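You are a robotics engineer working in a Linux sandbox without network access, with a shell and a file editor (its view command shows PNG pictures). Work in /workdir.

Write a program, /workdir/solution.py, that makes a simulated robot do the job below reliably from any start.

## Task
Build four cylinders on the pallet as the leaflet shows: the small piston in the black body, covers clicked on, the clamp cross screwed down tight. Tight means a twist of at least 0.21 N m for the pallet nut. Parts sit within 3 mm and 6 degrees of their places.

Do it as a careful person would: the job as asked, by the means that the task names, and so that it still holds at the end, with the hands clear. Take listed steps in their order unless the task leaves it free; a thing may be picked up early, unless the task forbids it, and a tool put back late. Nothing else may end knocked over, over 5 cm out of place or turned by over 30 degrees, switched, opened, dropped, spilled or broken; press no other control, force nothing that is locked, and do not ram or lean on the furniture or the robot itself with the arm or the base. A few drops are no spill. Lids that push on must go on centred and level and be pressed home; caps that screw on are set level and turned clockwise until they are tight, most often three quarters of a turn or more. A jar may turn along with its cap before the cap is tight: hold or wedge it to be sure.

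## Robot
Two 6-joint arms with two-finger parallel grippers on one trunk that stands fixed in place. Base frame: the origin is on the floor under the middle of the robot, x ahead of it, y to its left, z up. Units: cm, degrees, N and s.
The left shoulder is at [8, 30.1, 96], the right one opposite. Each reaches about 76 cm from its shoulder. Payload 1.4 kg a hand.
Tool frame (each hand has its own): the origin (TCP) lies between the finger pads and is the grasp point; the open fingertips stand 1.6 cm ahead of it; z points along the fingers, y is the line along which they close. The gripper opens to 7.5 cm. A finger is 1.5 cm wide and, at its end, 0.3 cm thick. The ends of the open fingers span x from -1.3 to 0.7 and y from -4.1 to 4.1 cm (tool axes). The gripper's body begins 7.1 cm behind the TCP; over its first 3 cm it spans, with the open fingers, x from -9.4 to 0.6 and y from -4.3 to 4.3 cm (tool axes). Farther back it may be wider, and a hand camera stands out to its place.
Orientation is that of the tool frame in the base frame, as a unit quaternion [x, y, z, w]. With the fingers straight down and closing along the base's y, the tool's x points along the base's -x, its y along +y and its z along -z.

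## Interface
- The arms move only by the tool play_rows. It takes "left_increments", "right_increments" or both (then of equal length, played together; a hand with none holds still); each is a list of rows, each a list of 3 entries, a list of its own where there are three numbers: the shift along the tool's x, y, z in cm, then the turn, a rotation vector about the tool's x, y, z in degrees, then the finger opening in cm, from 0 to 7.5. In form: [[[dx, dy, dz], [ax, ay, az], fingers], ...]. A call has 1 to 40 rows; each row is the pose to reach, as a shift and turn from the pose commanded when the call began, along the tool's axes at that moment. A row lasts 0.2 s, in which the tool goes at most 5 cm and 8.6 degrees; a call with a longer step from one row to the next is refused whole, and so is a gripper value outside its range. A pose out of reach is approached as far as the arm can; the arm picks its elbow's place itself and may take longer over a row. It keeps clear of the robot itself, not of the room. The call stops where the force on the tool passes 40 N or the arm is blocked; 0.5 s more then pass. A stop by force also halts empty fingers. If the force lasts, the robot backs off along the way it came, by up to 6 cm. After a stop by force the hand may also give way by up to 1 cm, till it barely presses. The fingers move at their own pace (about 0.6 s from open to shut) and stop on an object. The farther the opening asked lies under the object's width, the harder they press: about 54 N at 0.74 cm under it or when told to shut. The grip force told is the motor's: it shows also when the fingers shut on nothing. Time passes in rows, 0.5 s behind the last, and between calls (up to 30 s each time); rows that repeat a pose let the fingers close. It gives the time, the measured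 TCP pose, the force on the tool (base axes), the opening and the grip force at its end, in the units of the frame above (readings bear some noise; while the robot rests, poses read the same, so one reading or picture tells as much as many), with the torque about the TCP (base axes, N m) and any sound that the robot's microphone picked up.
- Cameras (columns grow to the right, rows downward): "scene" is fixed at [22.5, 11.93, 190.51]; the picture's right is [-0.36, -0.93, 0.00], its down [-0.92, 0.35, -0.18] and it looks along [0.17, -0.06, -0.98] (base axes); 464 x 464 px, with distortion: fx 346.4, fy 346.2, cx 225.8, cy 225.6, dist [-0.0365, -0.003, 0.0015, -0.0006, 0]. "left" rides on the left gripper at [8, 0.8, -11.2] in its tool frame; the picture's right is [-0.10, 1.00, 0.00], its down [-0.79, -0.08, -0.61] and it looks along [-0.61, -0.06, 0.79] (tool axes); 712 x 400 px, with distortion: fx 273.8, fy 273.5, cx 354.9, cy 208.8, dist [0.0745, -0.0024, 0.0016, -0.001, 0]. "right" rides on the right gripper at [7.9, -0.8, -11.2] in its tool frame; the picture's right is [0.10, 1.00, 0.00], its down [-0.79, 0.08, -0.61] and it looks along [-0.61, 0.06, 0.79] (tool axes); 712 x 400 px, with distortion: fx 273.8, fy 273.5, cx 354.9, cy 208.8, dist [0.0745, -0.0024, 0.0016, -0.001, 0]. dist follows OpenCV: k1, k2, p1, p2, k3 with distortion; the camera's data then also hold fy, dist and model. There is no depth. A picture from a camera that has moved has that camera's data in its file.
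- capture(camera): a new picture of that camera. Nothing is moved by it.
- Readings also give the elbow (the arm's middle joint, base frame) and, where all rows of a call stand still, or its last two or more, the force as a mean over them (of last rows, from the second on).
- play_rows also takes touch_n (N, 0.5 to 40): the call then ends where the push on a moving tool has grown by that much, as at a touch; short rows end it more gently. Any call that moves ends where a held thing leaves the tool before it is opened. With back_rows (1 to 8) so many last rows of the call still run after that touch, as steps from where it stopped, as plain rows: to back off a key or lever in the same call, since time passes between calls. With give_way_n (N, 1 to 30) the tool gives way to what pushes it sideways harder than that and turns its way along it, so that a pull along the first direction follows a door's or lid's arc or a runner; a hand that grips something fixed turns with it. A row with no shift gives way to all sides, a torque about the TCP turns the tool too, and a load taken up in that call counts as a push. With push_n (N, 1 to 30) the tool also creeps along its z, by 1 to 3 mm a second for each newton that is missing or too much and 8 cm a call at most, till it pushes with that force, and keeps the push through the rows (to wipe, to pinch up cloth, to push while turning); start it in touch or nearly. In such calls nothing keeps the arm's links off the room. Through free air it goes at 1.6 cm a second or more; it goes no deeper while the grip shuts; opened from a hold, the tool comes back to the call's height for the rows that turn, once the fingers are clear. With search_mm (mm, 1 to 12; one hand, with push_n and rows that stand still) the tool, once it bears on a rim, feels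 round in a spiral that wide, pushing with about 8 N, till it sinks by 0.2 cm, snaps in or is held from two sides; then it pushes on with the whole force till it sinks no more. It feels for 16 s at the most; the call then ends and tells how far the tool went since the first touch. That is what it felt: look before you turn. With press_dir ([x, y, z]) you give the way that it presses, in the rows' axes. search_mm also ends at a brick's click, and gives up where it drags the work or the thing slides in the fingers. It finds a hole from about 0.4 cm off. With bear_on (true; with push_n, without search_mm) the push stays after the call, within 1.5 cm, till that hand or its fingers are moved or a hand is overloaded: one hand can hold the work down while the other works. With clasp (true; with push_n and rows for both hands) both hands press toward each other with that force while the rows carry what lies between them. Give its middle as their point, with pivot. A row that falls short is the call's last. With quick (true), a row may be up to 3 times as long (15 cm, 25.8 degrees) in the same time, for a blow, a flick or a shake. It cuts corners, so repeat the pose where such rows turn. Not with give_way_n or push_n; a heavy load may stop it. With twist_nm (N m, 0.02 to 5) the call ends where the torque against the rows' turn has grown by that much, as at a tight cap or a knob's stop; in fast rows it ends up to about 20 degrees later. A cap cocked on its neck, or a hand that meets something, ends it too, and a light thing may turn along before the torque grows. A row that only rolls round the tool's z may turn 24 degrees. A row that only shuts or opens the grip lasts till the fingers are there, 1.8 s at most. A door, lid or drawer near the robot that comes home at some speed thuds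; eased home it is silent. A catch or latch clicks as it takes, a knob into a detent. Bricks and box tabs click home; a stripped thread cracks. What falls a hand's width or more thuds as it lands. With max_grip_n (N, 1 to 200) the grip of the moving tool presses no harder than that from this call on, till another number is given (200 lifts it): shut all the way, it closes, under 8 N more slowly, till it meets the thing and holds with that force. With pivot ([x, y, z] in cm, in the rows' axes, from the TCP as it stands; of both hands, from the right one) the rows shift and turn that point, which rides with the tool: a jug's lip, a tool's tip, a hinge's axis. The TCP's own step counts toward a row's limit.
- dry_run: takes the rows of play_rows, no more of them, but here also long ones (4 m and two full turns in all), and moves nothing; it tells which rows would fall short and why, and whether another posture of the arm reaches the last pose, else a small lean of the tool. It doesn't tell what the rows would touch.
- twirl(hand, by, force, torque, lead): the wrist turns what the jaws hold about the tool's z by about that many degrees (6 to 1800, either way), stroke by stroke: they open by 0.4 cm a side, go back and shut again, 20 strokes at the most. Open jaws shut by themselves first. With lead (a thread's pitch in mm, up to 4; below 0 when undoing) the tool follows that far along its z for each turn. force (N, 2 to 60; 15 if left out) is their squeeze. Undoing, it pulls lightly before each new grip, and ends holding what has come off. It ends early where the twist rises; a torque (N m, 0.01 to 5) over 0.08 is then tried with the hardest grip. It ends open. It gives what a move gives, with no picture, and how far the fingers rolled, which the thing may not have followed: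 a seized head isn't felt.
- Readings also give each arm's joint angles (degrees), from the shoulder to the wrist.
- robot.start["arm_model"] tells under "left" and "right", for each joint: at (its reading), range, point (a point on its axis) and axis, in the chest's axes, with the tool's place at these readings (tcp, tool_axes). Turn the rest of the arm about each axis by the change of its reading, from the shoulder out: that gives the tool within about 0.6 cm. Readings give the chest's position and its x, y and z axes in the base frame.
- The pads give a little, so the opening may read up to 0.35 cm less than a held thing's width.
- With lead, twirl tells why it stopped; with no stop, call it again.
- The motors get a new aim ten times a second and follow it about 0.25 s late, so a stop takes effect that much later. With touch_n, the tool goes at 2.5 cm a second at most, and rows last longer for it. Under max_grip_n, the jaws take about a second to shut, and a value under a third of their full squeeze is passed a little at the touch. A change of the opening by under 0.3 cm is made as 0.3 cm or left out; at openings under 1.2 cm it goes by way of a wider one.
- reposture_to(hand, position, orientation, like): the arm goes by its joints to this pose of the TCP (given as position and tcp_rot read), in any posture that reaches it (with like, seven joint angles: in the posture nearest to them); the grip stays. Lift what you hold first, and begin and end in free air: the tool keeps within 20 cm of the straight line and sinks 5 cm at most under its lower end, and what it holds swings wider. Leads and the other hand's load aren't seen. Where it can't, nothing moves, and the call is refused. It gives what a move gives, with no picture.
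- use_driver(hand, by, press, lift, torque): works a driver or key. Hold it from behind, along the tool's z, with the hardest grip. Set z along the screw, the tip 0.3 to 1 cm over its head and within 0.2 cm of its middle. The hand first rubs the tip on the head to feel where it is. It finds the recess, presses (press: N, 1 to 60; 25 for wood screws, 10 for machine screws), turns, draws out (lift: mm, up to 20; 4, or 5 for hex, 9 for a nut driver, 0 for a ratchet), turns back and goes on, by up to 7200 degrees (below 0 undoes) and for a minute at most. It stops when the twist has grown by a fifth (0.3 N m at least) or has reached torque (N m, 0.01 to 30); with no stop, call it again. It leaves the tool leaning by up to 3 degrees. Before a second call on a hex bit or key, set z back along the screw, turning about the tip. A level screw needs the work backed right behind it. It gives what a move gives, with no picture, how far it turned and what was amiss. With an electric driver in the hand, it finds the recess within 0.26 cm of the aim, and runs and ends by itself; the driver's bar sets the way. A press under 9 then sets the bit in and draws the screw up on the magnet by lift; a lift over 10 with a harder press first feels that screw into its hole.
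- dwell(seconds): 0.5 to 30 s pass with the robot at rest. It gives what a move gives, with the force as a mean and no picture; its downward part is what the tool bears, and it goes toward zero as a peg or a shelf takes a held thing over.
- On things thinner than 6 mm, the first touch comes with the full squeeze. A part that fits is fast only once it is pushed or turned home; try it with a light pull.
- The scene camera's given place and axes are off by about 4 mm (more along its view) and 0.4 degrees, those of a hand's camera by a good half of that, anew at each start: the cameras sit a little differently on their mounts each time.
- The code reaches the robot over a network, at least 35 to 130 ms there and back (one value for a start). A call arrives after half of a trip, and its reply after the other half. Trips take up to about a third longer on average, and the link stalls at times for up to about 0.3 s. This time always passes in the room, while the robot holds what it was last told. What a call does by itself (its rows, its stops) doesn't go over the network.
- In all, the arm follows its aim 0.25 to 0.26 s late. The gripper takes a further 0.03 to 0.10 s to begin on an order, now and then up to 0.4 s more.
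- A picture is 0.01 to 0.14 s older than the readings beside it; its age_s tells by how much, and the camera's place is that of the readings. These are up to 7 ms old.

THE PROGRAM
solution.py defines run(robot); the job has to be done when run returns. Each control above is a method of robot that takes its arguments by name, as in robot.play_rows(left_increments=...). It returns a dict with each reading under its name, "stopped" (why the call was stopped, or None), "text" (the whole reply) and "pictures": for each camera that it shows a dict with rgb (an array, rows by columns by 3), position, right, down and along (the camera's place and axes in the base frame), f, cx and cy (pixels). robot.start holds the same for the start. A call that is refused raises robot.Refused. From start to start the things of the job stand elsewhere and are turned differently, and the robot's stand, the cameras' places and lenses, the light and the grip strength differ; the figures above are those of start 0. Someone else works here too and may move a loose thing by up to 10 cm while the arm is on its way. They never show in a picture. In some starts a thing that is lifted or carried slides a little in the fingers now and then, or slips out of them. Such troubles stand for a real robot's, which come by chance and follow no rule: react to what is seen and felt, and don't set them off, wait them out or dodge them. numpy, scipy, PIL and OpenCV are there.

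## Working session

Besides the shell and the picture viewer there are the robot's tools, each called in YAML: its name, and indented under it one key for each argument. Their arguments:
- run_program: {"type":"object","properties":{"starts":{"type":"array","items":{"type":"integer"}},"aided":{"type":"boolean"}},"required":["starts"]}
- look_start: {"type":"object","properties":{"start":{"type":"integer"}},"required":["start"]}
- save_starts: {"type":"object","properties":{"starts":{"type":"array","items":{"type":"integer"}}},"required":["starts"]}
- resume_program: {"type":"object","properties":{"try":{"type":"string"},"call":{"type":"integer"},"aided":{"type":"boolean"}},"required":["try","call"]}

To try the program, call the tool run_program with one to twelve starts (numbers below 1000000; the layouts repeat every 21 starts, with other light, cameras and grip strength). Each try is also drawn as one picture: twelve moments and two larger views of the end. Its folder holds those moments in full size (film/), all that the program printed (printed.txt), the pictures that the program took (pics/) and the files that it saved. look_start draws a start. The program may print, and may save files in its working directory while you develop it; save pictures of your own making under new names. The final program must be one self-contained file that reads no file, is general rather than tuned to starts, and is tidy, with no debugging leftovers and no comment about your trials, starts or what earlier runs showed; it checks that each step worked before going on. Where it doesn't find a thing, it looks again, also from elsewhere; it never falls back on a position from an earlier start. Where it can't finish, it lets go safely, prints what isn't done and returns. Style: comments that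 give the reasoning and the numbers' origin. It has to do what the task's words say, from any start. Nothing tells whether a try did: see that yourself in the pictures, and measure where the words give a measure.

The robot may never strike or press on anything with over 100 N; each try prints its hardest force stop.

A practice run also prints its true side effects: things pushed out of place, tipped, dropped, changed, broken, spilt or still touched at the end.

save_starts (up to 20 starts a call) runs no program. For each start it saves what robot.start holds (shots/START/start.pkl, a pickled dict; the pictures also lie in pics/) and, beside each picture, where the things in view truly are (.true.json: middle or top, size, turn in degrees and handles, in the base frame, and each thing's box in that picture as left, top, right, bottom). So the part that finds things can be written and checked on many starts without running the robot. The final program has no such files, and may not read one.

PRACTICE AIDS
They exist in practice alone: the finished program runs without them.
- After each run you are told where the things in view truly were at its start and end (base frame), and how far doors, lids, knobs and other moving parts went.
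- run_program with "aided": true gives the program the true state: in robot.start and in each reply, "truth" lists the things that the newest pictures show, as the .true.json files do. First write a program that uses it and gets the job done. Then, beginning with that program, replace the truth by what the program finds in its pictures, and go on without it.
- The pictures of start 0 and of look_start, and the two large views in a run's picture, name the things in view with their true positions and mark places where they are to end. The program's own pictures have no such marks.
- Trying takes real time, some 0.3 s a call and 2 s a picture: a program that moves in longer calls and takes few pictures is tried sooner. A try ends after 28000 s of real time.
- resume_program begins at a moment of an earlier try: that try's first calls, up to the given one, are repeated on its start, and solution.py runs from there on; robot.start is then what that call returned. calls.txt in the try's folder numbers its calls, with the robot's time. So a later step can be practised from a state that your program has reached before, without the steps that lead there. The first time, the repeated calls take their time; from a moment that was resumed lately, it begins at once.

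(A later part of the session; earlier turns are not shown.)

```bash
cd /workdir; cat src/s60_world.py
```

```text
# ---------------------------------------------------------------- what is where


class Thing:
    def __init__(self, kind, at, slot):
        self.kind, self.at, self.slot = kind, at, slot
        # How often in a row it hasn't shown where it should, and how bright its walls have looked.
        self.placed, self.misses, self.shades = False, 0, []


class Eye:
    """A hand's camera: its mount as given and as found, and the errors of the arm that carries it."""

    def __init__(self, side, given_mount, slot):
        self.errors, self.slot = Errors(side), slot
        self.given_mount = self.mount = given_mount
        self.gain, self.opening = None, 7.5
        # The thing in the fingers, its width there, its pose in the tool frame, and that pose when it was taken or last slid.
        self.load = self.girth = self.hold = self.taken = None

    def hold_doubt(self, spread):
        """A covariance for steps of the load in its own frame, from their spread at the pads: level along the pads, across
        them, and up.  Every part is gripped by a round wall, so it turns about its own axis as easily as between the pads."""
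        tool = inv(self.taken)
        across = unit(tool[:3, 1] * [1, 1, 0])
        pads = pose(carry(tool, PAD), np.c_[np.cross(across, UP), across, UP])
        slopes = np.array([step_of(pads @ step_pose(0.01 * e) @ inv(pads)) * 100 for e in np.eye(6)]).T
        return slopes * np.square(spread) @ slopes.T + np.diag([0, 0, 0, 0, 0, spread[4] ** 2])


class View:
    """What one picture told: per thing its pose, the share of its edges that were found, and how many there were."""

    def __init__(self, picture, eye, read):
        self.picture, self.eye, self.read = picture, eye, read
        self.poses, self.shares, self.counts = {}, {}, {}

    def camera(self, values=None):
        return self.eye.errors.true(self.read, values) @ self.eye.mount

    def hand(self):
        eye = self.eye
        return hand_solids(inv(eye.mount), eye.opening) + ([(eye.load.kind.shape, inv(eye.mount) @ eye.hold)] if eye.load else [])

    def shows(self, thing):
        return self.shares.get(thing, 0) >= least_share(thing.kind) and self.counts[thing] >= 4

    def astray(self, fixed):
        """Whether things are well in view, and yet none of them fits.  With fixed, only those count that can't have moved."""
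        seen = [t for t, count in self.counts.items() if count > 30 and t is not self.eye.load
                and (t.placed and t.kind in (BASE, PALLET, CROSS) or not fixed)]
        return bool(seen) and not any(self.shows(t) for t in seen)


def least_share(kind):
    """The share of its edges that a thing shows where it truly is.  Bare metal shows fewer."""
    return 0.45 if kind in (SPRING, BODIES[SILVER], *PISTONS) else 0.55


def convincing(kind, share, count):
    """Whether a fit is good enough to tell a part that wasn't known to be there."""
    return share >= least_share(kind) + 0.2 and count >= (6 if kind is SPRING else 12)


class World:
    """A Kalman filter over both arms' errors and the poses of all things, fed by the hands' pictures."""

    # What a single picture gets wrong about a thing however many edges it shows: cm and degrees.
    SCATTER = np.array([0.025, 0.025, 0.025, 0.15, 0.15, 0.15])
    # How well a part's pose at the pads is known when it has been taken, and when it may have slid between them.
    FIRM, LOOSE = (0.06, 0.05, 0.06, 0.4, 0.8, 0.4), (0.15, 0.06, 0.4, 0.6, 4.0, 0.6)

    def __init__(self):
        self.doubt = np.diag(np.tile(Errors.SPREAD, 2) ** 2)
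        self.eyes, self.things = [], []
        # For each kind, the places that a part of it has gone from; and the kinds of those that have only just fallen.
        self.gone, self.dropped = {}, []
        # The middles of 1 cm cells over all that the arms reach, and which of them have been seen as bare wood.
        self.cells = np.stack(np.meshgrid(np.arange(15.0, 90), np.arange(-70.0, 80), indexing="ij"), -1)
        self.bare = np.zeros(self.cells.shape[:2], bool)
        self.safe = self.bare.copy()

    def mark_safe(self):
        """Seen from outside, the bench's wooden side passes for more of its top.  So nothing is put down except between
        places where things have stood."""
        sides = ConvexHull(np.concatenate([columns_of(t)[:, :2] for t in self.things])).equations
        self.safe = (self.cells @ sides[:, :2].T + sides[:, 2] < 0).all(-1)

    def add_eye(self, side, given_mount):
        self.eyes.append(Eye(side, given_mount, len(self.eyes) * len(Errors.SPREAD)))
        return self.eyes[-1]

    def add(self, kind, at):
        """A part that has been found.  It is a missing one, if it lies where that stood or there would be too many otherwise."""
        lost = sorted((t for t in self.all_of(kind) if t.misses), key=lambda t: norm(t.at[:2, 3] - at[:2, 3]))
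        if lost and (norm(lost[0].at[:2, 3] - at[:2, 3]) < 2 * kind.radius or len(self.all_of(kind)) >= kind.count):
            self.things.remove(lost[0])
        self.things.append(Thing(kind, at, len(self.doubt)))
        self.doubt = np.pad(self.doubt, (0, 6))
        return self.things[-1]

    def lay(self, thing, at, spread=(0.4, 0.4, 0.4, 5, 5, 5)):
        """The thing is now at this pose, give or take these shifts and turns along and about the base's axes."""
        own = slice(thing.slot, thing.slot + 6)
        self.doubt[own] = self.doubt[:, own] = 0
        self.doubt[own, own] = np.diag(spread) ** 2
        thing.at, thing.misses = at, 0

    def put(self, thing, at, spread):
        """The thing now stands upright here, give or take spread (cm)."""
        yaw_spread = min(np.degrees(spread / thing.kind.radius), 6.0) if thing.kind.period else 0.01
        self.lay(thing, upright(*at[:3, 3], yaw_of(at)), (spread, spread, 0, 0, 0, yaw_spread))

    def forget(self, thing):
        self.things.remove(thing)
        self.gone.setdefault(thing.kind, []).append(thing.at[:2, 3])

    def drop(self, thing):
        self.forget(thing)
        self.dropped.append(thing.kind)

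    def unsettle(self, eye):
        """The hand may be far from where it is thought to be, in this posture."""
        local = np.arange(len(Errors.SPREAD))[Errors.LOCAL] + eye.slot
        self.doubt[local, local] += np.repeat([0.6, 1.5], 3) ** 2

    def stir(self, thing, spread):
        """The thing has been touched, and may have moved by that much."""
        self.doubt[[thing.slot, thing.slot + 1], [thing.slot, thing.slot + 1]] += spread ** 2

    def scatter(self, thing):
        return self.SCATTER * (4 if thing.kind is SPRING else 1)

    def standing(self):
        return [t for t in self.things if all(t is not eye.load for eye in self.eyes)]

    def all_of(self, kind):
        return [t for t in self.things if t.kind is kind]

    def open_view(self, eye, data, reading):
        """The camera's place is reckoned from the tool's reading, since it is by that reading that the hand is steered."""
        view = View(Picture(data, eye.gain), eye, reading)
        eye.gain = view.picture.gain
        errors = eye.errors
        q = joints_for(errors.side, view.read)[0]
        kept = errors.fading(q)
        local = np.arange(len(Errors.SPREAD))[Errors.LOCAL] + eye.slot
        errors.values[Errors.LOCAL] *= kept
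        errors.posture = q
        self.doubt[local] *= kept
        self.doubt[:, local] *= kept
        self.doubt[local, local] += (1 - kept ** 2) * Errors.SPREAD[Errors.LOCAL] ** 2
        return view

    def in_view(self, view):
        to_camera = inv(view.camera())
        found = []
        for thing in self.standing():
            middle = carry(to_camera @ thing.at, UP * thing.kind.height / 2)
            corners = carry(to_camera @ thing.at, np.r_[ring(thing.kind.radius, 0, 6), [UP * thing.kind.height]])
            if norm(middle) < 55 and (view.picture.inside(view.picture.project(corners), 0) & (corners[:, 2] > 3)).any():
                found.append(thing)
        return found

    def background(self, view, without=()):
        to_camera = inv(view.camera())
        return ([(t.kind.shape, to_camera @ t.at) for t in self.in_view(view) if t not in without and not t.misses]
                + [(TABLE, to_camera @ pose(UP * TABLE_Z))])

    def fit(self, view, things, scatter):
        """Fits the things to the view.  Returns the fit, and its unknowns' slopes and covariance."""
        eye, camera = view.eye, view.camera()
        to_camera, values = inv(camera), eye.errors.values
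        slopes = np.zeros((6 + 6 * len(things), len(self.doubt)))
        for k, e in enumerate(np.eye(len(values))):
            slopes[:6, eye.slot + k] = step_of(inv(view.camera(values + 0.01 * e)) @ camera) * 100
        for i, thing in enumerate(things):
            slopes[6 + 6 * i:12 + 6 * i, thing.slot:thing.slot + 6] = block_diag(thing.at[:3, :3].T, thing.at[:3, :3].T)
        spread = [[0.02] * 3 + [0.04] * 3] + [scatter.get(t, self.scatter(t)) for t in things]
        doubt = slopes @ self.doubt @ slopes.T + np.diag(np.concatenate(spread) ** 2)
        solids = [(t.kind.shape, to_camera @ t.at) for t in things]
        # The first search along each edge reaches over two standard deviations of where the things show.
        shifts = [np.sqrt(np.trace(doubt[:3, :3]) + np.trace(doubt[6 + 6 * i:9 + 6 * i, 6 + 6 * i:9 + 6 * i])) / norm(at[:3, 3])
                  for i, (_, at) in enumerate(solids)]
        pixels = 1.2 * view.picture.focal[0] * (max(shifts, default=0) + np.radians(np.sqrt(np.trace(doubt[3:6, 3:6]))))
        reaches = [r for r in (13, 8, 5) if r < 1.6 * pixels] + [4, 2]
        fit = Fit(view.picture, solids, doubt, self.background(view, things), view.hand(), reaches, int(min(pixels, 40)) if pixels > 8 else 0)
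        return fit, slopes, doubt

    def fit_load(self, view):
        """Finds where the part sits in the fingers.  Its place on the bench told its distance from the camera better
        than its size does, so that is kept unless the picture shows that it has slid."""
        eye = view.eye
        loose, firm = eye.hold_doubt(self.LOOSE), eye.hold_doubt(self.FIRM)
        down = inv(view.camera())[:3, :3] @ -UP
        fit = None
        # A part slides the way its weight pulls it, by up to a centimetre at a time, and may turn meanwhile; its axis
        # stays midway between the fingers.  Such a fit is believed only where it shows clearly more edges.
        slides = np.arange(0, 1.4 if eye.girth == eye.load.kind.width else 2.8, 0.45)
        yaws = sorted(range(-20, 21, 4), key=abs) if eye.load.kind.period else (0,)
        guesses = [(slide, yaw, (5, 3, 2) if slide else (8, 5, 3, 2)) for yaw in yaws for slide in slides]
        for slide, yaw, reaches in [(0, 0, (4, 2))] + guesses:
            if yaw and needed > 0.8:
                break
            first = moved(inv(eye.mount) @ eye.taken @ upright(0, 0, 0, yaw), slide * down)
            other = Fit(view.picture, [(eye.load.kind.shape, first)], block_diag(1e-6 * np.eye(6), loose), self.background(view),
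                        hand_solids(inv(eye.mount), eye.opening), reaches)
            centred = abs(carry(eye.mount @ other.poses[0], np.outer((0, 3), UP))[:, 1]).max() < 0.3
            if fit is None:
                fit, start, needed = other, eye.taken, other.shares[0] + 0.08
            elif centred and other.shares[0] > needed:
                fit, start, needed = other, eye.mount @ first, other.shares[0]
            if needed > 0.95:
                break
        view.shares[eye.load], view.counts[eye.load] = fit.shares[0], fit.counts[0]
        view.load_fit = fit  # dev
        if not view.shows(eye.load):
            return
        own = inv(fit.doubt[6:, 6:])
        noise = inv(own - 0.999 * inv(loose))
        seen = noise @ own @ fit.state[6:]
        noise += np.diag(self.scatter(eye.load) ** 2)
        surprise = seen @ np.linalg.solve(firm + noise, seen)
        slid = surprise > 16 or not np.allclose(start, eye.taken)
        doubt = loose if slid else firm
        eye.hold = start @ step_pose(doubt @ np.linalg.solve(doubt + noise, seen))
        note("    hold", "share %.2f/%d" % (fit.shares[0], fit.counts[0]), "surprise %.1f" % surprise, "loose", fit.state[6:], "used", step_of(inv(eye.taken) @ eye.hold))
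        if slid:
            eye.taken = eye.hold

    def learn(self, view, scatter=None):
        """Fits all that the view should show, and takes what fits into the filter."""
        eye = view.eye
        if eye.load:
            self.fit_load(view)
        # A spring inside its body shows too little of itself.
        things = tried = [t for t in self.in_view(view) if not (t.placed and t.kind is SPRING)]
        for _ in range(3):
            if not things:
                break
            fit, slopes, doubt = self.fit(view, things, scatter or {})
            for thing, share, count in zip(things, fit.shares, fit.counts):
                view.shares[thing], view.counts[thing] = share, count
            # A thing that doesn't fit has been moved, or is hidden by something unknown; it mustn't pull the rest.
            wrong = [t for t in things if view.counts[t] >= 4 and not view.shows(t)]
            if not wrong:
                self.update(view, things, fit, slopes, doubt)
                break
            things = [t for t in things if t not in wrong]
        for thing in tried:
            if view.counts[thing] >= 4:
                thing.misses = 0 if view.shows(thing) or thing.placed else thing.misses + 1
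            if view.shows(thing) and not thing.placed:
                self.judge_shades(view, thing)

    def shade(self, view, at, radius, heights):
        """How bright an upright round wall looks against the wood: a list of one number, or of none if it is hidden."""
        camera = view.camera()
        facing = np.degrees(np.arctan2(*carry(inv(at), camera[:3, 3])[1::-1]))
        points = carry(inv(camera) @ at, np.concatenate([ring(radius, z, 7, facing - 55, facing + 55) for z in heights]))
        pixels = view.picture.project(points)
        seen = view.picture.inside(pixels) & (cast(self.background(view) + view.hand(), points / points[:, 2:])[0] > points[:, 2] - 0.3)
        if seen.sum() < 6:
            return []
        return [np.median(view.picture.sample(view.picture.rgb, pixels[seen, None]).sum(-1)) / COLOUR[WOOD].sum()]

    def judge_shades(self, view, thing):
        """Black or silver: that tells two bodies apart, and the pallet's ends.  All views have a say."""
        if thing.kind in (BODIES[BLACK], BODIES[SILVER]):
            thing.shades += self.shade(view, thing.at, 1.98, (1.2, 2.4))
            if thing.shades:
                thing.kind = BODIES[BLACK if np.median(thing.shades) < BLACK_WALL else SILVER]
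        elif thing.kind is PALLET:
            thing.shades += [(shade - BLACK_RING) * (1 if stuff == SILVER else -1) for spot, stuff in NESTS if stuff != RED
                             for shade in self.shade(view, thing.at @ pose((*spot, 0)), 2.45, (1.1, 1.3))]
            if sum(thing.shades) < 0:
                thing.at, thing.shades = thing.at @ upright(0, 0, 0, 180), [-shade for shade in thing.shades]

    def judge_pins(self, view, base):
        """Only its pins tell the base plate's ends apart.  Returns how many more edges speak for its yaw than against."""
        at, doubt = inv(view.camera()) @ view.poses[base], np.diag(np.repeat([0.01, 0.01, 0.03, 0.1], 3) ** 2)
        room = self.background(view, [base]) + [(BARE_PLATE, at)]
        fits = [Fit(view.picture, [(PIN_PAIR, at @ upright(0, 0, 0, yaw))], doubt, room, view.hand(), (2, 2)) for yaw in (0, 180)]
        return (fits[0].shares[0] - fits[1].shares[0]) * min(fit.counts[0] for fit in fits)

    def update(self, view, things, fit, slopes, doubt):
        eye = view.eye
        gain = self.doubt @ slopes.T @ inv(doubt)
        self.doubt -= gain @ (doubt - fit.doubt) @ gain.T
        self.doubt = (self.doubt + self.doubt.T) / 2
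        change = gain @ fit.state
        # The errors act on the camera's pose not quite linearly; a second step makes up for that.
        own = slice(eye.slot, eye.slot + len(Errors.SPREAD))
        camera = view.camera()
        left_over = slopes[:6] @ change - step_of(inv(view.camera(eye.errors.values + change[own])) @ camera)
        change[own] += Errors.SPREAD ** 2 * (slopes[:6, own].T @ np.linalg.solve(slopes[:6, own] * Errors.SPREAD ** 2 @ slopes[:6, own].T, left_over))
        for other in self.eyes:
            other.errors.values += change[other.slot:other.slot + len(Errors.SPREAD)]
        for thing in self.things:
            step = change[thing.slot:thing.slot + 6]
            thing.at = pose(thing.at[:3, 3] + step[:3], turn(step[3:]) @ thing.at[:3, :3])
        camera = view.camera()
        for thing, at in zip(things, fit.poses):
            view.poses[thing] = camera @ at
        view.fit = fit  # dev

    def confirm(self, view, kind, at, without=()):
        """Fits one part by itself near a pose.  Returns the share of its edges found, their number and its pose."""
        camera = view.camera()
        to_camera = inv(camera)
        room = self.background(view, without)
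        # While the arm's errors are little known, the bench top's height and slope in the picture are so too.
        own = slice(view.eye.slot, view.eye.slot + 6)
        loose = np.sqrt(np.diag(self.doubt)[own] / Errors.SPREAD[:6] ** 2)[3:5].max()
        doubt = np.diag(np.r_[[0.01] * 6, 0.5, 0.5, 0.05 + 1.5 * loose, [0.2 + 4 * loose] * 2, 5.0 if kind.period else 0.01] ** 2)
        tries = []
        for yaw in (0, 180) if kind.period == 360 else (0,):
            fit = Fit(view.picture, [(kind.shape, to_camera @ at @ upright(0, 0, 0, yaw))], doubt, room, view.hand(),
                      reaches=(13, 8, 5, 3, 2) if kind.period else (4, 3, 2))
            tries.append((fit.shares[0], fit.counts[0], camera @ fit.poses[0]))
        return max(tries, key=lambda found: found[0])

    def discover(self, view, kinds):
        """Adds the standing parts of these kinds that the view shows and that aren't known yet, and drops those that are gone."""
        camera = view.camera()
        to_camera = inv(camera)
        search = Search(view.picture, camera, self.background(view)[:-1] + view.hand())
        for thing in [t for t in self.standing() if t.misses]:
            _, _, radius, top = thing.kind.columns[0]
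            if all(search.wood_at(carry(thing.at, ring(0.6 * radius, 0, 6))[:, :2], height).all() for height in (0, top)):
                self.forget(thing)
        new = []
        for kind in kinds:
            for at, score in search.places(kind):
                if score < (0.85 if kind is SPRING else 0.6):
                    continue
                share, count, at = self.confirm(view, kind, at)
                if convincing(kind, share, count) and all(norm(t.at[:2, 3] - at[:2, 3]) > max(t.kind.width, kind.width) / 2 + 0.5
                                                          for t in self.standing() if not t.misses):
                    new.append(self.add(kind, at))
                    self.put(new[-1], pose((*at[:2, 3], TABLE_Z), at[:3, :3]), 2.0 if kind is BASE else 0.4)
                    search.explain([(kind.shape, to_camera @ at)])
                    self.things = [t for t in self.things if not (t.misses and norm(t.at[:2, 3] - at[:2, 3]) < kind.width / 2 + 1)]
        note("looked for", [k.name for k in kinds] if len(kinds) < 9 else "all", "new", [(t.kind.name, t.at[:2, 3]) for t in new])
        near = norm(self.cells - camera[:2, 3], axis=-1) < 3.1 * (camera[2, 3] - TABLE_Z)
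        self.bare[near] |= search.wood_at(self.cells[near])
        return new

    def loose_search(self, view, kind):
        return LooseSearch(view.picture, view.camera(), self.background(view), view.hand(), kind)

    def on_bench(self, places):
        """Those of the places where wood or the base plate has been seen, or that lie in a small gap between such."""
        base = self.all_of(BASE)[0]
        plate = (abs((self.cells - base.at[:2, 3]) @ base.at[:2, :2]) < [10, 7.2]).all(-1)
        bench = cv2.morphologyEx(np.pad(self.bare | plate, 9).astype(np.uint8), cv2.MORPH_CLOSE, np.ones((13, 13)))
        i, j = np.rint(places[:, :2] - self.cells[0, 0] + 9).astype(int).clip(0, np.array(bench.shape) - 1).T
        return places[bench[i, j] > 0]

    def discover_fallen(self, searches, kind, middle, reach, seats=(), guesses=(), checked=()):
        """The pose in which a part that may have fallen fits the pictures best, or None.  It is near one of the seats or
        guesses, or within reach of middle and not at a place that has been checked.  In its seat, metal mirrors the body."""
        grid = self.on_bench(searches[0].grid(kind, middle, reach))
        for place in checked:
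            grid = grid[norm(grid[:, :2] - place, axis=1) > 3]
        columns = np.concatenate([columns_of(t) for t in self.standing() if t.placed])
        fits = [LooseFit(searches, kind, at) for at in loose_poses(searches, kind, grid, columns)[:60 + 15 * len(searches)]]
        fits += [LooseFit(searches, kind, at, (0.15, 1.5) if lean_of(at) < 3 else (0.3, 8.0)) for at in [*seats, *guesses]]
        fits = [fit for fit in fits if convincing(kind, fit.share, fit.count) and kind.lowest(fit.at) > TABLE_Z - 0.7]
        fits.sort(key=lambda fit: (least_share(kind) - fit.share) * fit.count - 0.15 * fit.inner)
        best = next((fit for fit in fits if any(norm((fit.at - at)[:3, 3]) < 0.4 for at in seats) or has_colours(searches, kind, fit.at)), None)
        if not best:
            return None
        if kind in BODIES.values():
            # Turned end for end a body has the same outline; only its bore tells which way it lies.
            twin = LooseFit(searches, kind, best.at @ pose(UP * BODY_TOP, turn([180, 0, 0])), (0.03, 0.5))
            best = max(best, twin, key=lambda fit: fit.inner if fit.count else -np.inf)
        note("    loose", len(fits), best.share, best.count, best.inner)
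        if kind is SPRING and len(searches) > 1:
            ways = [np.eye(3)] + [turn(UP * yaw) @ turn([0, 90, 0]) for yaw in range(0, 180, 6)]
            poses = [pose(carry(best.at, UP * 0.75), axes) @ pose(-UP * 0.75) for axes in ways]
            ratios = [np.divide(*sum(search.coils(at) for search in searches)) for at in poses]
            note("    coils", ratios[0], max(ratios))
            return poses[np.argmax(ratios)] if max(ratios) > 1.4 else None
        return best.at
```

```bash
cd /workdir; cat src/s70_arm.py src/s65_room.py
```

```text
# ---------------------------------------------------------------- moving an arm


class Trouble(Exception):
    """A step didn't work out; the text says how."""


class Dropped(Trouble):
    """The part has left the fingers."""


class Hopeless(Trouble):
    """Trying again wouldn't help."""


OUT_OF_REACH = "out of reach"
# The joints' stiffness (N m per radian), from pressing the fingertips on the bench.
STIFFNESS = np.array([80.0, 80.0, 80.0, 10.0, 10.0, 10.0])
STEADY_PICTURES = 14


def between(a, b, share):
    return pose(a[:3, 3] + share * (b - a)[:3, 3], a[:3, :3] @ turn(share * turn_of(inv(a) @ b)))


def rows_needed(a, b, length, angle=8.2):
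    return int(max(1, np.ceil(norm((b - a)[:3, 3]) / length), np.ceil(norm(turn_of(inv(a) @ b)) / angle)))


def line(a, b, length, angle=8.2):
    count = rows_needed(a, b, length, angle)
    return [between(a, b, (k + 1) / count) for k in range(count)]


class Arm:
    """One arm.  Poses are true ones unless they are called readings; the aim is the reading last commanded."""

    def __init__(self, robot, world, name):
        self.robot, self.world, self.name, self.side = robot, world, name, 1 if name == "left" else -1
        self.take(robot.start)
        self.aim, self.opening, self.trim, self.halted = self.reading, 7.5, np.zeros(6), False
        self.snaps, self.checks = 0, STEADY_PICTURES
        self.eye = world.add_eye(self.side, inv(self.reading) @ Picture(robot.start["pictures"][name]).read)
        self.errors = self.eye.errors

    def take(self, reply):
        def read(what):
            return np.array(reply[f"{self.name}_{what}"], float)

        self.reading = pose(read("position"), Rotation.from_quat(read("tcp_rot")).as_matrix())
        self.force, self.torque, self.width = read("contact_force"), read("wrist_torque"), float(read("gripper_width"))
        self.text = reply["text"]

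    def tool(self):
        return self.errors.true(self.reading)

    def strain(self, poses):
        """For tool poses: the wrist's distance from the shoulder, and how far the joints are from their stops."""
        offsets, front, back = self.errors.parts(joints_for(self.side, self.reading)[0], self.errors.values)
        q, stretch = joints_for(self.side, inv(front) @ poses @ inv(back))
        q = q - offsets
        return stretch, np.minimum(q - JOINT_LOW, JOINT_HIGH - q).min(-1)

    def play(self, readings, opening=None, **options):
        """Commands one reading per row.  Returns why the arm stopped early, or None."""
        self.opening = self.opening if opening is None else float(np.clip(opening, 0, 7.5))
        readings = [within_ranges(self.side, at) for at in readings]
        # A row may be 5 cm and 8.6 degrees long.
        readings = [at for a, b in zip([self.aim] + readings[:-1], readings) for at in line(a, b, 4.9, 8.5)]
        for first in range(0, len(readings), 40):
            steps = [step_of(inv(self.aim) @ at) for at in readings[first:first + 40]]
            rows = [[step[:3].tolist(), step[3:].tolist(), self.opening] for step in steps]
            try:
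                reply = self.robot.play_rows(**{self.name + "_increments": rows}, **options)
            except self.robot.Refused as refusal:
                raise Trouble(f"a move was refused: {refusal}")
            self.take(reply)
            self.aim, self.eye.opening = readings[first + len(rows) - 1], self.width
            self.snaps += bool(re.search("heard.*(snap|click)", self.text))
            # A row that falls short ends the call too.
            stopped = reply["stopped"] or (OUT_OF_REACH if OUT_OF_REACH in self.text else None)
            if stopped:
                self.aim, self.trim, self.halted = self.reading, np.zeros(6), True
            if self.eye.load and self.opening == 0 and self.width < self.eye.girth - 0.6:
                raise Dropped(f"the {self.eye.load.kind.name} left the fingers")
            if stopped:
                return stopped
        return None

    def grip(self, opening, **options):
        self.play([self.aim], opening, **options)

    def trimmed(self, reading):
        return pose(reading[:3, 3] + self.trim[:3], turn(self.trim[3:]) @ reading[:3, :3])

    def go(self, at, length=1.0, learn=1.0, opening=None, **options):
        """A straight, short move.  Friction holds each joint some 0.3 degrees off its command; what that leaves over
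        (or the share of it in learn) is added to the next commands."""
        reading = self.errors.read(at)
        stopped = self.play(line(self.aim, self.trimmed(reading), length, 6.0), opening, **options)
        if not stopped:
            self.learn(reading, learn)
        return stopped

    def learn(self, reading, share):
        left_over = turn_of(reading @ inv(self.reading))
        self.trim[:3] = np.clip(self.trim[:3] + share * (reading - self.reading)[:3, 3], -1.6, 1.6)
        self.trim[3:] = np.clip(self.trim[3:] + 0.7 * share * left_over * (abs(left_over) > 0.3), -2.5, 2.5)

    def settle(self, at, level, height, tries=4, length=0.6):
        """Goes there, and again till the tool is within level of the place and within height of its height."""
        for _ in range(tries):
            miss = (self.tool() - at)[:3, 3]
            if norm(miss[:2]) < level and abs(miss[2]) < height and norm(turn_of(inv(at) @ self.tool())) < 0.8:
                break
            if self.go(at, length):
                raise Trouble(f"the {self.name} hand met something")

    def straining(self, reading, force):
        """The command that makes the soft joints push with this force (N, base axes) while the tool is held at a reading."""
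        q = joints_for(self.side, reading)[0]
        slopes = [(tool_for(self.side, q + 0.1 * e) - tool_for(self.side, q))[:3, 3] / 100 / np.radians(0.1) for e in np.eye(6)]
        return tool_for(self.side, q + np.degrees(np.array(slopes) @ force / STIFFNESS))

    def pushing(self, at, force):
        return self.trimmed(self.straining(self.errors.read(at), force))

    def pressing(self, at, force):
        """The command for a firm push downward.  The robot stops where its soft wrist is bent by 9 degrees, which takes
        1.6 N m.  So the push leans till its line passes within 5 cm of the wrist."""
        reach = (at - joint_frames(self.side, joints_for(self.side, at)[0])[3])[:3, 3]
        lever = reach * [1, 1, 0]
        return self.pushing(at, force * (unit(lever) * max(0, norm(lever) - 5) / -reach[2] - UP))

    def wiggle(self, at):
        """Presses down with 3 N and circles twice with up to 0.8 N, which frees the joints from their friction and lets
        a part find its chamfer.  A command that merely lies lower would push outward nearly as hard as down."""
        sizes = np.r_[np.linspace(0.2, 0.8, 6), [0.8] * 8, 0.5, 0.2]
        return self.play([self.pushing(at, turn(UP * 360 / 7 * k)[:, 0] * size - UP * min(3, 1 + k)) for k, size in enumerate(sizes)])

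    def rise(self, by):
        """Straight up.  A stop leaves the robot's own command known to a centimetre only; in free air the tool shows it."""
        self.go(self.within_reach(moved(self.tool(), UP * by)), 0.9, learn=0)
        if self.halted:
            self.aim, self.halted = self.reading, False

    def within_reach(self, at, stretch=51.1):
        """The pose, drawn toward the shoulder if need be."""
        while self.strain(at)[0] > stretch:
            at = moved(at, 0.1 * unit((root_of(self.side) - at[:3, 3]) * [1, 1, 0]))
        return at

    def travel(self, goal, room, opening=None):
        """A long move through free air.  Where a row falls short, the rest of the way is planned anew."""
        heavy = bool(self.eye.load) and self.eye.load.kind is PALLET
        for _ in range(3):
            rows = self.route(goal, room, opening)
            stopped = self.play([self.straining(at, UP * PALLET_WEIGHT) for at in rows] if heavy else rows, opening)
            if stopped != OUT_OF_REACH:
                break
        if stopped:
            raise Trouble(f"the {self.name} hand was stopped on its way: {stopped}")
        if self.halted:
            self.aim, self.halted = self.reading, False
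        self.trim = np.r_[(self.aim - self.reading)[:3, 3], turn_of(self.aim @ inv(self.reading)) * heavy]

    def route(self, goal, room, opening):
        """Straight up, across by the joints as low as the things allow, and straight down to the goal."""
        start = self.tool()
        points = hand_points(max(self.width, opening or 0), self.eye.mount)
        if self.eye.load:
            points = np.r_[points, load_points(self.eye.load.kind, self.eye.hold)]
        # A part may have been moved unseen, so nothing passes lower than the tallest of them (4.6 cm) and 1 cm more.
        lowest = max(max(min(at[2, 3], 88.0), at[2, 3] + TABLE_Z + 5.6 - carry(at, points[:, :3])[:, 2].min()) for at in (start, goal))
        for height in np.arange(lowest, 104, 1.0):
            ends = [self.within_reach(moved(at, UP * max(0, height - at[2, 3]))) for at in (start, goal)]
            q0, q1 = [joints_for(self.side, self.errors.read(at))[0] for at in ends]
            across = np.array([tool_for(self.side, q0 + share * (q1 - q0)) for share in np.linspace(0, 1, 31)])
            true = np.array([self.errors.true(across[0]) @ inv(across[0]), self.errors.true(across[-1]) @ inv(across[-1])])
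            path = [between(*true, share) @ at for share, at in zip(np.linspace(0, 1, 31), across)]
            # On the move the tool strays from its command by up to a centimetre.
            if room.clearance(np.array(path), points, 1.2).min() > 1.5:
                break
        else:
            raise Trouble("there is no free way for the hand")
        # The first and the last row are short, to start and end gently.
        pace = np.cumsum([0] + [max(norm((b - a)[:3, 3]) / (3.6 if self.eye.load else 4.5), norm(turn_of(inv(a) @ b)) / 7.8)
                                for a, b in zip(across[:-1], across[1:])])
        marks = np.r_[0.4, np.linspace(0.4, pace[-1] - 0.4, int(pace[-1] + 0.2) + 1)[1:], pace[-1]] if pace[-1] > 1 else pace[-1:]
        last = self.errors.read(goal)
        up = line(self.aim, across[0], 2.0) if ends[0][2, 3] > start[2, 3] + 0.3 else []
        over = [tool_for(self.side, q0 + share * (q1 - q0)) for share in np.interp(marks, pace, np.linspace(0, 1, 31))]
        down = line(across[-1], last, 1.6) if ends[1][2, 3] > goal[2, 3] + 0.05 else []
        rows = up + over + down
        return rows + rows[-1:]

    def capture(self):
        return self.robot.capture(camera=self.name)["pictures"][self.name]

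    def picture(self):
        """A picture and its reading.  After a move the wrist may tremble for a second, which throws a picture off by degrees
        though the readings hardly show it.  So each is checked against a second one, till enough in a row have been steady."""
        data = self.capture()
        for _ in range(5 if self.checks > 0 else 0):
            before, data = data, self.capture()
            note("    drift", drift(before, data))
            if drift(before, data) < 1.0:
                break
            self.checks = STEADY_PICTURES
            self.play([self.aim] * 2)
            data = self.capture()
        self.checks -= 1
        return data, self.reading

    def look(self, scatter=None):
        """A picture, taken into what is known.  One that doesn't fit is taken again; if the fixed things still don't show
        where they should, the arm's errors are greater than was thought."""
        for attempt in range(3):
            view = self.world.open_view(self.eye, *self.picture())
            self.world.learn(view, scatter)
            if not view.astray(fixed=attempt > 0) or attempt == 2:
                return view
            self.checks = max(self.checks, 2)
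            self.play([self.aim] * 2)
            if attempt:
                self.world.unsettle(self.eye)


# ---------------------------------------------------------------- room for the hand

# The robot's beam, on which both arms stand: its front face and its top, with the room that dry_run asks for.
BEAM_X, BEAM_TOP = 17.4, 86.0
# The point of the pads that a part's axis runs through; for any tilt that axis leaves the pads by their lowest corner.
PAD = np.array([0.1, 0.0, 0.7])
FINGER_CORNER, FAR_CORNER = np.array([FINGER_NEAR, 0.0, 1.4]), np.array([FINGER_LEVELS[0][1], 0.0, 1.4])


def hand_points(opening, mount):
    """Points on the hand's skin (tool frame), each with the room that it needs under it."""
    points = []
    levels = np.array(FINGER_LEVELS)[::-1]
    for z in np.r_[np.arange(1.4, -2, -0.6), np.arange(-2.6, -7.3, -0.9)]:
        far, inner, outer = [np.interp(z, levels[:, 0], levels[:, k]) for k in (1, 2, 3)]
        for x in np.linspace(FINGER_NEAR, far, int((FINGER_NEAR - far) / 1.1) + 2):
            points += [(x, side * (opening / 2 + y), z, 0.02 + 0.1 * (1.4 - z)) for side in (1, -1) for y in (inner, outer + 0.1)]
    points += [(x, y, -6.2, 0.8) for x in (0.8, -3, -6, -9.4) for y in np.linspace(-4.4, 4.4, 9)]
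    points += [(x - 4.4, y, z, 1.0) for z in (-10, -14, -18) for x, y, _ in ring(5.0, 0, 10)]
    camera = mount[:3, 3]
    points += [(*(share * camera + (1 - share) * np.array([0, 0, -11.0])), 1.5) for share in np.linspace(0.1, 0.9, 6)]
    # The camera's housing lies behind its lens; its size was felt by lowering it onto the bench.
    points += [(*spot, 0.5) for spot in carry(mount, list(itertools.product((-1.4, 0, 1.4), (-0.7, 1.2), (-2.3, -1.1, 0.2))))]
    return np.array(points)


def load_points(kind, hold):
    """The same for a part in the fingers.  It may hang askew by 4 degrees."""
    points = np.concatenate([ring(r, z, 8) + [x, y, 0] for x, y, r, top in kind.columns[::1 + len(kind.columns) // 40] for z in (0, top)])
    if kind is PALLET:
        points = np.r_[points[::7], frame_points(7.9, 6.2, 0)]
    return np.c_[carry(hold, points), 0.07 * norm(points[:, :2], axis=1)]


def columns_of(thing):
    """Upright cylinders (x, y, top, radius) that contain the thing.  A leaning column takes several."""
    x, y, radius, top = thing.kind.columns.T
    slant = np.sin(np.radians(lean_of(thing.at)))
    return np.concatenate([np.c_[carry(thing.at, np.c_[x, y, share * top]) + np.outer(radius * slant, UP), radius]
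                           for share in ((1,) if lean_of(thing.at) < 3 else (1, 0.67, 0.33, 0))])


class Room:
    """For each height, the level distance from every place to the nearest thing that rises above it."""

    CELL, CORNER, SIZE = 0.2, np.array([0.0, -75.0]), (480, 780)

    def __init__(self, columns):
        columns = np.array(columns)
        tops = np.ceil(columns[:, 2] * 5 - 0.3) / 5
        self.tops = np.r_[np.unique(tops), BEAM_TOP]
        free = np.ones(self.SIZE, np.uint8)
        free[:int(BEAM_X / self.CELL)] = 0
        self.distance = np.full((len(self.tops) + 1,) + self.SIZE, 30.0, np.float32)
        for k, top in list(enumerate(self.tops))[::-1]:
            for x, y, _, r in columns[tops == top]:
                middle = np.rint(([x, y] - self.CORNER) / self.CELL * 16).astype(int)[::-1]
                cv2.circle(free, tuple(middle.tolist()), int((r / self.CELL - 0.3) * 16), 0, -1, shift=4)
            self.distance[k] = cv2.distanceTransform(free, cv2.DIST_L2, 5) * self.CELL

    def clearance(self, poses, points, extra=0.0):
        """For each pose, the least level distance of the points to things that come within their room plus extra."""
        spots = np.einsum("...ij,pj->...pi", poses[..., :3, :3], points[:, :3]) + poses[..., None, :3, 3]
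        height = spots[..., 2] - points[:, 3] - extra
        i, j = np.moveaxis(np.rint((spots[..., :2] - self.CORNER) / self.CELL).astype(int).clip(0, np.array(self.SIZE) - 1), -1, 0)
        return (self.distance[np.searchsorted(self.tops, height), i, j] * (height > TABLE_Z)).min(-1)
```

```bash
cd /workdir; cat src/s75_plan.py
```

```text
# ---------------------------------------------------------------- planning the grips
# Straight down, the arms reach only 49 cm, so most grips are tilted.  A part stays upright only if it is put down
# with the tilt that it was taken with.  Where no tilt suits both ends, it is put down in between and taken anew.

TILTS = np.r_[np.arange(0.0, 50, 5), np.arange(50, 69, 2)]
YAWS = np.arange(-180.0, 180, 5)
GRIP_AXES = np.array([[orient(yaw, tilt) for yaw in YAWS] for tilt in TILTS])
# To stand a fallen part up, the fingers may point back as well; beyond 50 degrees the gripper's body meets the bench.
SWINGS = np.arange(-50.0, 66, 5)
SWING_AXES = np.array([[orient(yaw, tilt) for yaw in YAWS] for tilt in SWINGS])
# One more putting down and taking up costs as much as a grip with no room to spare.
HOP_COST = 6.0
# How much wider than a part the fingers stand when they come down on it, let it go, and swing back round the nut.
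TAKE_GAP, LEAVE_GAP, SWING_GAP = 1.8, 1.0, 2.2
# A part comes to rest this far over its seat before it is lined up.
HOVER = 1.9


def tip_pose(place, axes, over=FINGER_CORNER):
    """The tool's poses, for the given axes, that have the lowest finger corner as high as place and a point over it."""
    out = np.zeros(axes.shape[:-2] + (4, 4))
    out[..., :3, :3], out[..., 3, 3] = axes, 1
    out[..., :2, 3] = place[:2] - (axes @ over)[..., :2]
    out[..., 2, 3] = place[2] - (axes @ FINGER_CORNER)[..., 2]
    return out


class Grip:
    """How a part lies between the fingers.  What is too far away for a firm grip is pinched near its top, where the
    camera clears the bench at a steeper tilt.  The straight arm (51.5 cm) may then fall short by what the fingertips
    still catch, and by the 0.4 cm to which its reach is known."""

    def __init__(self, kind, far=False):
        self.height, self.point = kind.finger_heights[far], PAD + UP * 0.35 * far
        self.opening = kind.width + TAKE_GAP
        self.stretch = 52.45 + 0.15 * kind.width if far else 50.7

    def pose(self, at, axes):
        """The tool's poses that hold a part at this pose; the axes are those for a part that stands upright."""
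        return pose(at[:3, 3], leaning(at)) @ tip_pose(UP * self.height, axes, self.point)


class Pinch:
    """A grip from above on a round part that lies anyhow.  The fingertips go no more than depth under its axis."""

    def __init__(self, kind, gap, depth, lower):
        self.kind, self.opening, self.depth = kind, kind.width + gap, depth
        self.height = np.mean(kind.finger_heights) - 0.35 - lower
        self.waist = UP * (self.height + 0.7)

    @staticmethod
    def over(place, floor, axes):
        """The tool's poses that have the pads' middle at the place, or as near as the fingertips can come to the floor."""
        out = tip_pose(place, axes, PAD)
        tips = np.minimum(axes @ FINGER_CORNER, axes @ FAR_CORNER)[..., 2]
        out[..., 2, 3] = np.maximum(place[2] - (axes @ PAD)[..., 2], floor + 0.15 - tips)
        return out

    def pose(self, at, axes):
        """The same for a part at this pose, with the axes turned so that the fingers close square to it."""
        y = unit(axes[..., 1] - (axes[..., 1] @ at[:3, 2])[..., None] * at[:3, 2])
        x = unit(np.cross(y, axes[..., 2]))
        place = carry(at, self.waist)
        return self.over(place, max(self.kind.lowest(at), TABLE_Z, place[2] - self.depth - 0.15), np.stack([x, y, np.cross(x, y)], -1))


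class Hop:
    """One carrying of a part: the arm, its grip, the tool's axes where it takes the part, and the part's pose at the end."""

    def __init__(self, cost, thing, arm, grip, axes, goal, last):
        self.cost, self.thing, self.arm, self.grip, self.axes, self.goal, self.last = cost, thing, arm, grip, axes, goal, last


def cheapest(hops):
    return min((hop for hop in hops if hop and np.isfinite(hop.cost)), key=lambda hop: hop.cost, default=None)


def pose_costs(arm, poses, room, opening, rise, askew=0.0, stretch_liked=48.0, stretch_most=50.7):
    """What the poses for all tilts and yaws cost at one place, from which the hand also has to rise; infinite where
    they can't be taken.  The yaw liked best is askew from the arm's own bearing."""
    stretch, spare = arm.strain(poses)
    above = arm.strain(poses + pose(UP * rise) - np.eye(4))[0]
    can = (stretch < stretch_most) & (above < stretch_most + 0.5) & (spare > 4)
    gap = np.zeros(can.shape)
    gap[can] = room.clearance(poses[can], hand_points(opening, arm.eye.mount))
    out = poses[0, :, :3, 3].mean(0) - root_of(arm.side)
    off = wrap(YAWS - np.degrees(np.arctan2(out[1], out[0])) - askew)
    tilt = np.degrees(np.arctan2(-poses[..., 2, 0], -poses[..., 2, 2]))
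    cost = (((tilt - 22) / 25) ** 2 + (off / 70) ** 2 + (np.maximum(stretch - stretch_liked, 0) / 2) ** 2
            + (np.maximum(1.5 - gap, 0) / 0.5) ** 2 + (np.maximum(14 - spare, 0) / 10) ** 2)
    return np.where(can & (gap > 0.3), cost, np.inf)


def join(take, leave):
    """For each turn of the part (in steps of YAWS from 0): the cost of the best pair of grips, its tilt and first yaw."""
    count = len(YAWS)
    later = (np.arange(count)[:, None] + np.arange(count)) % count
    both = (take[:, None, :] + leave[:, later]).transpose(1, 0, 2).reshape(count, -1)
    return both.min(1), *np.unravel_index(both.argmin(1), take.shape)


def free_turns(kind, needed):
    """For each turn as in join: nothing where it is the needed one, and else an infinite cost."""
    return np.where(abs(wrap(YAWS + 180 - needed, kind.period)) <= 2.5, 0, np.inf) if kind.period else np.zeros(len(YAWS))


class Planner:
    def __init__(self, world, arms):
        self.world, self.arms = world, arms

    def room(self, without=(), axis=None):
        """The room between the standing things.  What stands on the given axis belongs between the fingers."""
        columns = np.concatenate([columns_of(t) for t in self.world.standing() if t not in without])
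        return Room(columns if axis is None else columns[norm(columns[:, :2] - axis[:2], axis=1) > 0.4])

    def room_round(self, thing, without=()):
        """The room for the hand that takes the thing."""
        own = columns_of(thing)
        own = own[np.resize(norm(thing.kind.columns[:, :2], axis=1) > 0.4, len(own))]
        return Room(np.concatenate([own] + [columns_of(t) for t in self.world.standing() if t is not thing and t not in without]))

    def final_room(self):
        """The room beside the finished work."""
        base = self.world.all_of(BASE)[0]
        stacks = carry(base.at, [(x, y, 6.8) for (x, y), _ in NESTS])
        return Room(np.r_[columns_of(base), columns_of(Thing(PALLET, moved(base.at, UP * BASE_TOP), None)), np.c_[stacks, [2.0] * 4]])

    def costs(self, kind, at, room, gap=TAKE_GAP, rise=4.5, askew=0, far=False):
        """For each arm, what its grips on a part at this pose cost."""
        grip = Grip(kind, far)
        poses = grip.pose(at, GRIP_AXES)
        return {arm: pose_costs(arm, poses, room, kind.width + gap, rise, askew, stretch_most=grip.stretch) for arm in self.arms}

    def least_cost(self, kind, at, room, far=False):
        return min(costs.min() for costs in self.costs(kind, at, room, far=far).values())

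    def spots(self, thing, room, liked, apart=5.0, count=6):
        """A few free places on the bench near the liked one, each with the cost of the turns (as in join): infinite where
        the thing doesn't fit."""
        world, kind = self.world, thing.kind
        # What the thing covers now is bench too.
        covered = [norm(world.cells - c[:2], axis=-1) < c[3] + 2.0 for c in columns_of(thing)]
        bare = cv2.morphologyEx((world.bare | np.any(covered, 0)).astype(np.uint8), cv2.MORPH_CLOSE, np.ones((3, 3)))
        inside = cv2.distanceTransform(np.pad(bare, 1), cv2.DIST_L2, 5)[1:-1, 1:-1]
        places = world.cells[world.safe & (inside > (6.5 if kind is PALLET else kind.radius + 1.5))]
        points = load_points(kind, np.eye(4)) * [1, 1, 0, 0] + [0, 0, 0.05, 0]
        yaws = yaw_of(thing.at) + YAWS + 180 if kind.period else np.zeros(1)
        places = places[np.argsort(norm(places - liked, axis=1))]
        found = []
        while len(places) and len(found) < count:
            poses = np.array([upright(*places[0], TABLE_Z, yaw) for yaw in yaws])
            cells = np.rint(np.array([carry(at, points[:, :3])[:, :2] for at in poses]) - world.cells[0, 0]).astype(int)
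            cells = cells.clip(0, np.array(bare.shape) - 1)
            fits = (room.clearance(poses, points) > (1.0 if kind.period else 2.2)) & bare[cells[..., 0], cells[..., 1]].all(1)
            if fits.any():
                found.append((pose(poses[0, :3, 3]), np.where(np.broadcast_to(fits, YAWS.shape), 0, np.inf)))
            places = places[norm(places - places[0], axis=1) > (apart if fits.any() else 1.5)]
        return found

    def hop(self, thing, takes, leaves, rest, goal, last=False, far=False):
        """The cheapest hop to the goal's place, where rest is the cost from each turn on."""
        hops, grip = [], Grip(thing.kind, far)
        for arm in self.arms:
            cost, tilt, yaw = join(takes[arm], leaves[arm])
            k = (cost + rest).argmin()
            hops.append(Hop((cost + rest)[k], thing, arm, grip, GRIP_AXES[tilt[k], yaw[k]],
                            upright(*goal[:3, 3], yaw_of(leaning(thing.at).T @ thing.at[:3, :3]) + YAWS[k] + 180), last))
        return cheapest(hops)

    def plan(self, thing, goal, rise, relay, askew):
        """The first hop of the cheapest way to bring the thing to its goal pose, or None."""
        kind, count = thing.kind, len(YAWS)
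        right_turn = free_turns(kind, yaw_of(goal) - yaw_of(thing.at))
        takes = self.costs(kind, thing.at, self.room_round(thing), askew=askew)
        leaves = self.costs(kind, goal, self.room([thing], goal[:3, 3]), LEAVE_GAP, rise, askew)
        hops = [self.hop(thing, takes, leaves, right_turn, goal, True)]
        if relay and not (hops[0] and hops[0].cost < HOP_COST + 2):
            room = self.room([thing])
            # The nearer the middle between the arms, the more grips there are; the pallet mostly needs room to turn.
            spots = self.spots(thing, room, [44.0, 30.0] if kind is PALLET else [38.0, np.clip(thing.at[1, 3], -8, 8)])
            grips = [self.costs(kind, at, room, askew=askew) for at, _ in spots]
            later = (np.arange(count)[:, None] + np.arange(count)) % count

            def onward(a, b, rest):
                """The cost from each turn at a, by one more hop to b, where rest is the cost from each turn on."""
                return HOP_COST + (np.min([join(a[arm], b[arm])[0] for arm in self.arms], 0) + rest[later]).min(1)

            rests = [fits + onward(a, leaves, right_turn) for a, (_, fits) in zip(grips, spots)]
            for _ in range(2 if kind.period else 1):
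                rests = [fits + np.min([rest] + [onward(a, b, r) for b, r in zip(grips, rests)], 0)
                         for a, (_, fits), rest in zip(grips, spots, rests)]
            hops += [self.hop(thing, takes, grip, rest, at) for (at, _), grip, rest in zip(spots, grips, rests)]
        return cheapest(hops)

    def aside(self, thing, keep_off=None):
        """A hop, by whatever grip, to a place on the bench from which the thing can be taken at any time, or None.
        With keep_off, that place is out of the way of a hand that takes this other thing."""
        kind, here, room, final = thing.kind, self.room_round(thing), self.room([thing]), self.final_room()
        root = min((root_of(arm.side)[:2] for arm in self.arms), key=lambda root: norm(thing.at[:2, 3] - root))
        out = thing.at[:2, 3] - root
        spots = [(at, fits + self.least_cost(kind, at, final)) for at, fits in self.spots(thing, room, root + unit(out) * min(norm(out), 54), 4.0, 16)
                 if norm((at - thing.at)[:2, 3]) > 3 and (not keep_off or norm((at - keep_off.at)[:2, 3]) > 20)]
        for far in (False, True):
            takes = self.costs(kind, thing.at, here, far=far)
            if any(np.isfinite(costs).any() for costs in takes.values()):
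                hop = cheapest(self.hop(thing, takes, self.costs(kind, at, room, far=far), rest, at, far=far) for at, rest in spots)
                if hop:
                    return hop
        return None

    def make_way(self, thing):
        """A hop that brings the thing nearer, or else one that takes a loose part out of the way to it."""
        hop = self.aside(thing)
        near = sorted((t for t in self.world.standing() if not t.placed and 0 < norm((t.at - thing.at)[:2, 3]) < 20),
                      key=lambda t: -norm((t.at - thing.at)[:2, 3]))
        for far in () if hop else (False, True):
            def reached(without):
                return np.isfinite(self.least_cost(thing.kind, thing.at, self.room_round(thing, without), far))

            if reached(near):
                for other in list(near):
                    near = near if not reached(set(near) - {other}) else [t for t in near if t is not other]
                return cheapest(self.aside(other, thing) for other in near)
        return hop

    def stand_up(self, thing):
        """A hop toward standing a fallen round part up.  Where it lies close by something, the fingers open less, go less
        deep, or take a piston's rod nearer the head."""
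        lowers = (0, 1.0, 1.8) if thing.kind in PISTONS else (0,)
        hops = (cheapest(self.turn_over(thing, Pinch(thing.kind, gap, depth, lower)) for lower in lowers)
                for gap, depth in ((TAKE_GAP, 2.0), (TAKE_GAP / 3, 2.0), (TAKE_GAP / 3, 0.3)))
        return next(filter(None, hops), None)

    def turn_over(self, thing, grip):
        """The hop that swings the hand about the line on which its fingers close, till the part stands.  Where no swing is
        long enough, the part is laid on its side nearer the robot, for the next one."""
        kind, axis = thing.kind, thing.at[:3, 2]
        here, room, opening = self.room_round(thing), self.room([thing]), grip.opening
        poses = grip.pose(thing.at, SWING_AXES)
        # The fingers have to close across the part's axis, and not on a wider piece of it.
        shut = hand_points(kind.width + 0.3, self.arms[0].eye.mount) * [1, 1, 1, 0] + [0, 0, 0, 1]
        x, y, z, _ = np.einsum("tyij,pj->ityp", inv(thing.at) @ poses, shut)
        met = np.any([(np.hypot(x, y) < r + 0.1) & (-0.2 < z) & (z < top + 0.2) for _, _, r, top in kind.columns], (0, -1))
        square = (abs(SWING_AXES[..., 1] @ axis) < 0.045) & ~met
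        # The lean that is left, for each first tilt, first yaw and last tilt.
        ahead = np.degrees(np.arctan2(np.c_[np.cos(np.radians(YAWS)), np.sin(np.radians(YAWS))] @ axis[:2], axis[2]))
        left = abs(wrap(ahead[:, None] + SWINGS[:, None, None] - SWINGS))
        on_side = pose(axes=turn([0, 95, 0]))
        endings = ((grip.waist[2], np.where(left <= kind.rights, 8 * (left / kind.rights) ** 2, np.inf)),
                   (-kind.lowest(on_side @ pose(-grip.waist)), np.where(abs(left - 95) <= 8, 5 * HOP_COST, np.inf)))
        hops = []
        for arm in self.arms:
            takes = np.where(square, pose_costs(arm, poses, here, opening, 4.5), np.inf)
            for spot, _ in self.spots(thing, room, [37.0, 22.0 * arm.side], 7.0, 4) if np.isfinite(takes).any() else ():
                for height, rest in endings:
                    ends = Pinch.over(spot[:3, 3] + UP * height, TABLE_Z, SWING_AXES)
                    leaves = pose_costs(arm, ends, room, opening, 4.5)
                    cost = takes[..., None] + leaves.min(1) + rest
                    tilt, yaw, last = np.unravel_index(cost.argmin(), cost.shape)
                    end = ends[last, leaves[last].argmin()]
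                    goal = end @ inv(poses[tilt, yaw]) @ thing.at
                    low = min(kind.lowest(goal), carry(end, [FINGER_CORNER, FAR_CORNER])[:, 2].min() - 0.1)
                    hops.append(Hop(cost.min(), thing, arm, grip, SWING_AXES[tilt, yaw], moved(goal, UP * (TABLE_Z - low)), False))
        return cheapest(hops)

    def press_posture(self, place, opening, liked):
        """The arm and the tool's axes for pressing down at a place, or None.  The soft wrist gives way least where it
        stands over the fingertips, as it does at a tilt of 12 degrees."""
        poses = tip_pose(place, GRIP_AXES)
        costs = np.array([pose_costs(arm, poses, self.room(axis=place), opening, HOVER) + (arm is not liked) for arm in self.arms])
        costs += ((TILTS[:, None] - 12) / 8) ** 2
        which, tilt, yaw = np.unravel_index(costs.argmin(), costs.shape)
        return (self.arms[which], GRIP_AXES[tilt, yaw]) if np.isfinite(costs.min()) else None

    def view_posture(self, place, askew, liked):
        """The arm and the tool's pose that have a place 7 cm ahead of the open fingertips, or None."""
        poses, room = tip_pose(place + UP * 6.5, GRIP_AXES, UP * 8.5), self.room()
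        costs = np.array([pose_costs(arm, poses, room, 7.5, 0, askew) + 2 * (arm is not liked) for arm in self.arms])
        which, tilt, yaw = np.unravel_index(costs.argmin(), costs.shape)
        return (self.arms[which], poses[tilt, yaw]) if np.isfinite(costs.min()) else None

    def strokes(self, place):
        """The arm, the tilt and the last and first yaw of the strokes that turn the nut: up to 120 degrees long, and well
        short of the arm's full stretch, where a small turn of the hand makes the elbow swing."""
        options = []
        for arm in self.arms:
            costs = pose_costs(arm, Grip(NUT).pose(pose(place), GRIP_AXES), self.room(axis=place), NUT.width + SWING_GAP, 3.0, 0, 46.5)
            for count in (25, 21, 17, 13, 9, 5):
                worst = np.lib.stride_tricks.sliding_window_view(costs, count, axis=1).max(-1)
                row, column = np.unravel_index(worst.argmin(), worst.shape)
                options.append((worst.min() + 50 / count, arm, TILTS[row], YAWS[column], YAWS[column + count - 1]))
        cost, *best = min(options, key=lambda option: option[0])
        if not np.isfinite(cost):
            raise Hopeless("there is no room to turn the nut")
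        return best
```

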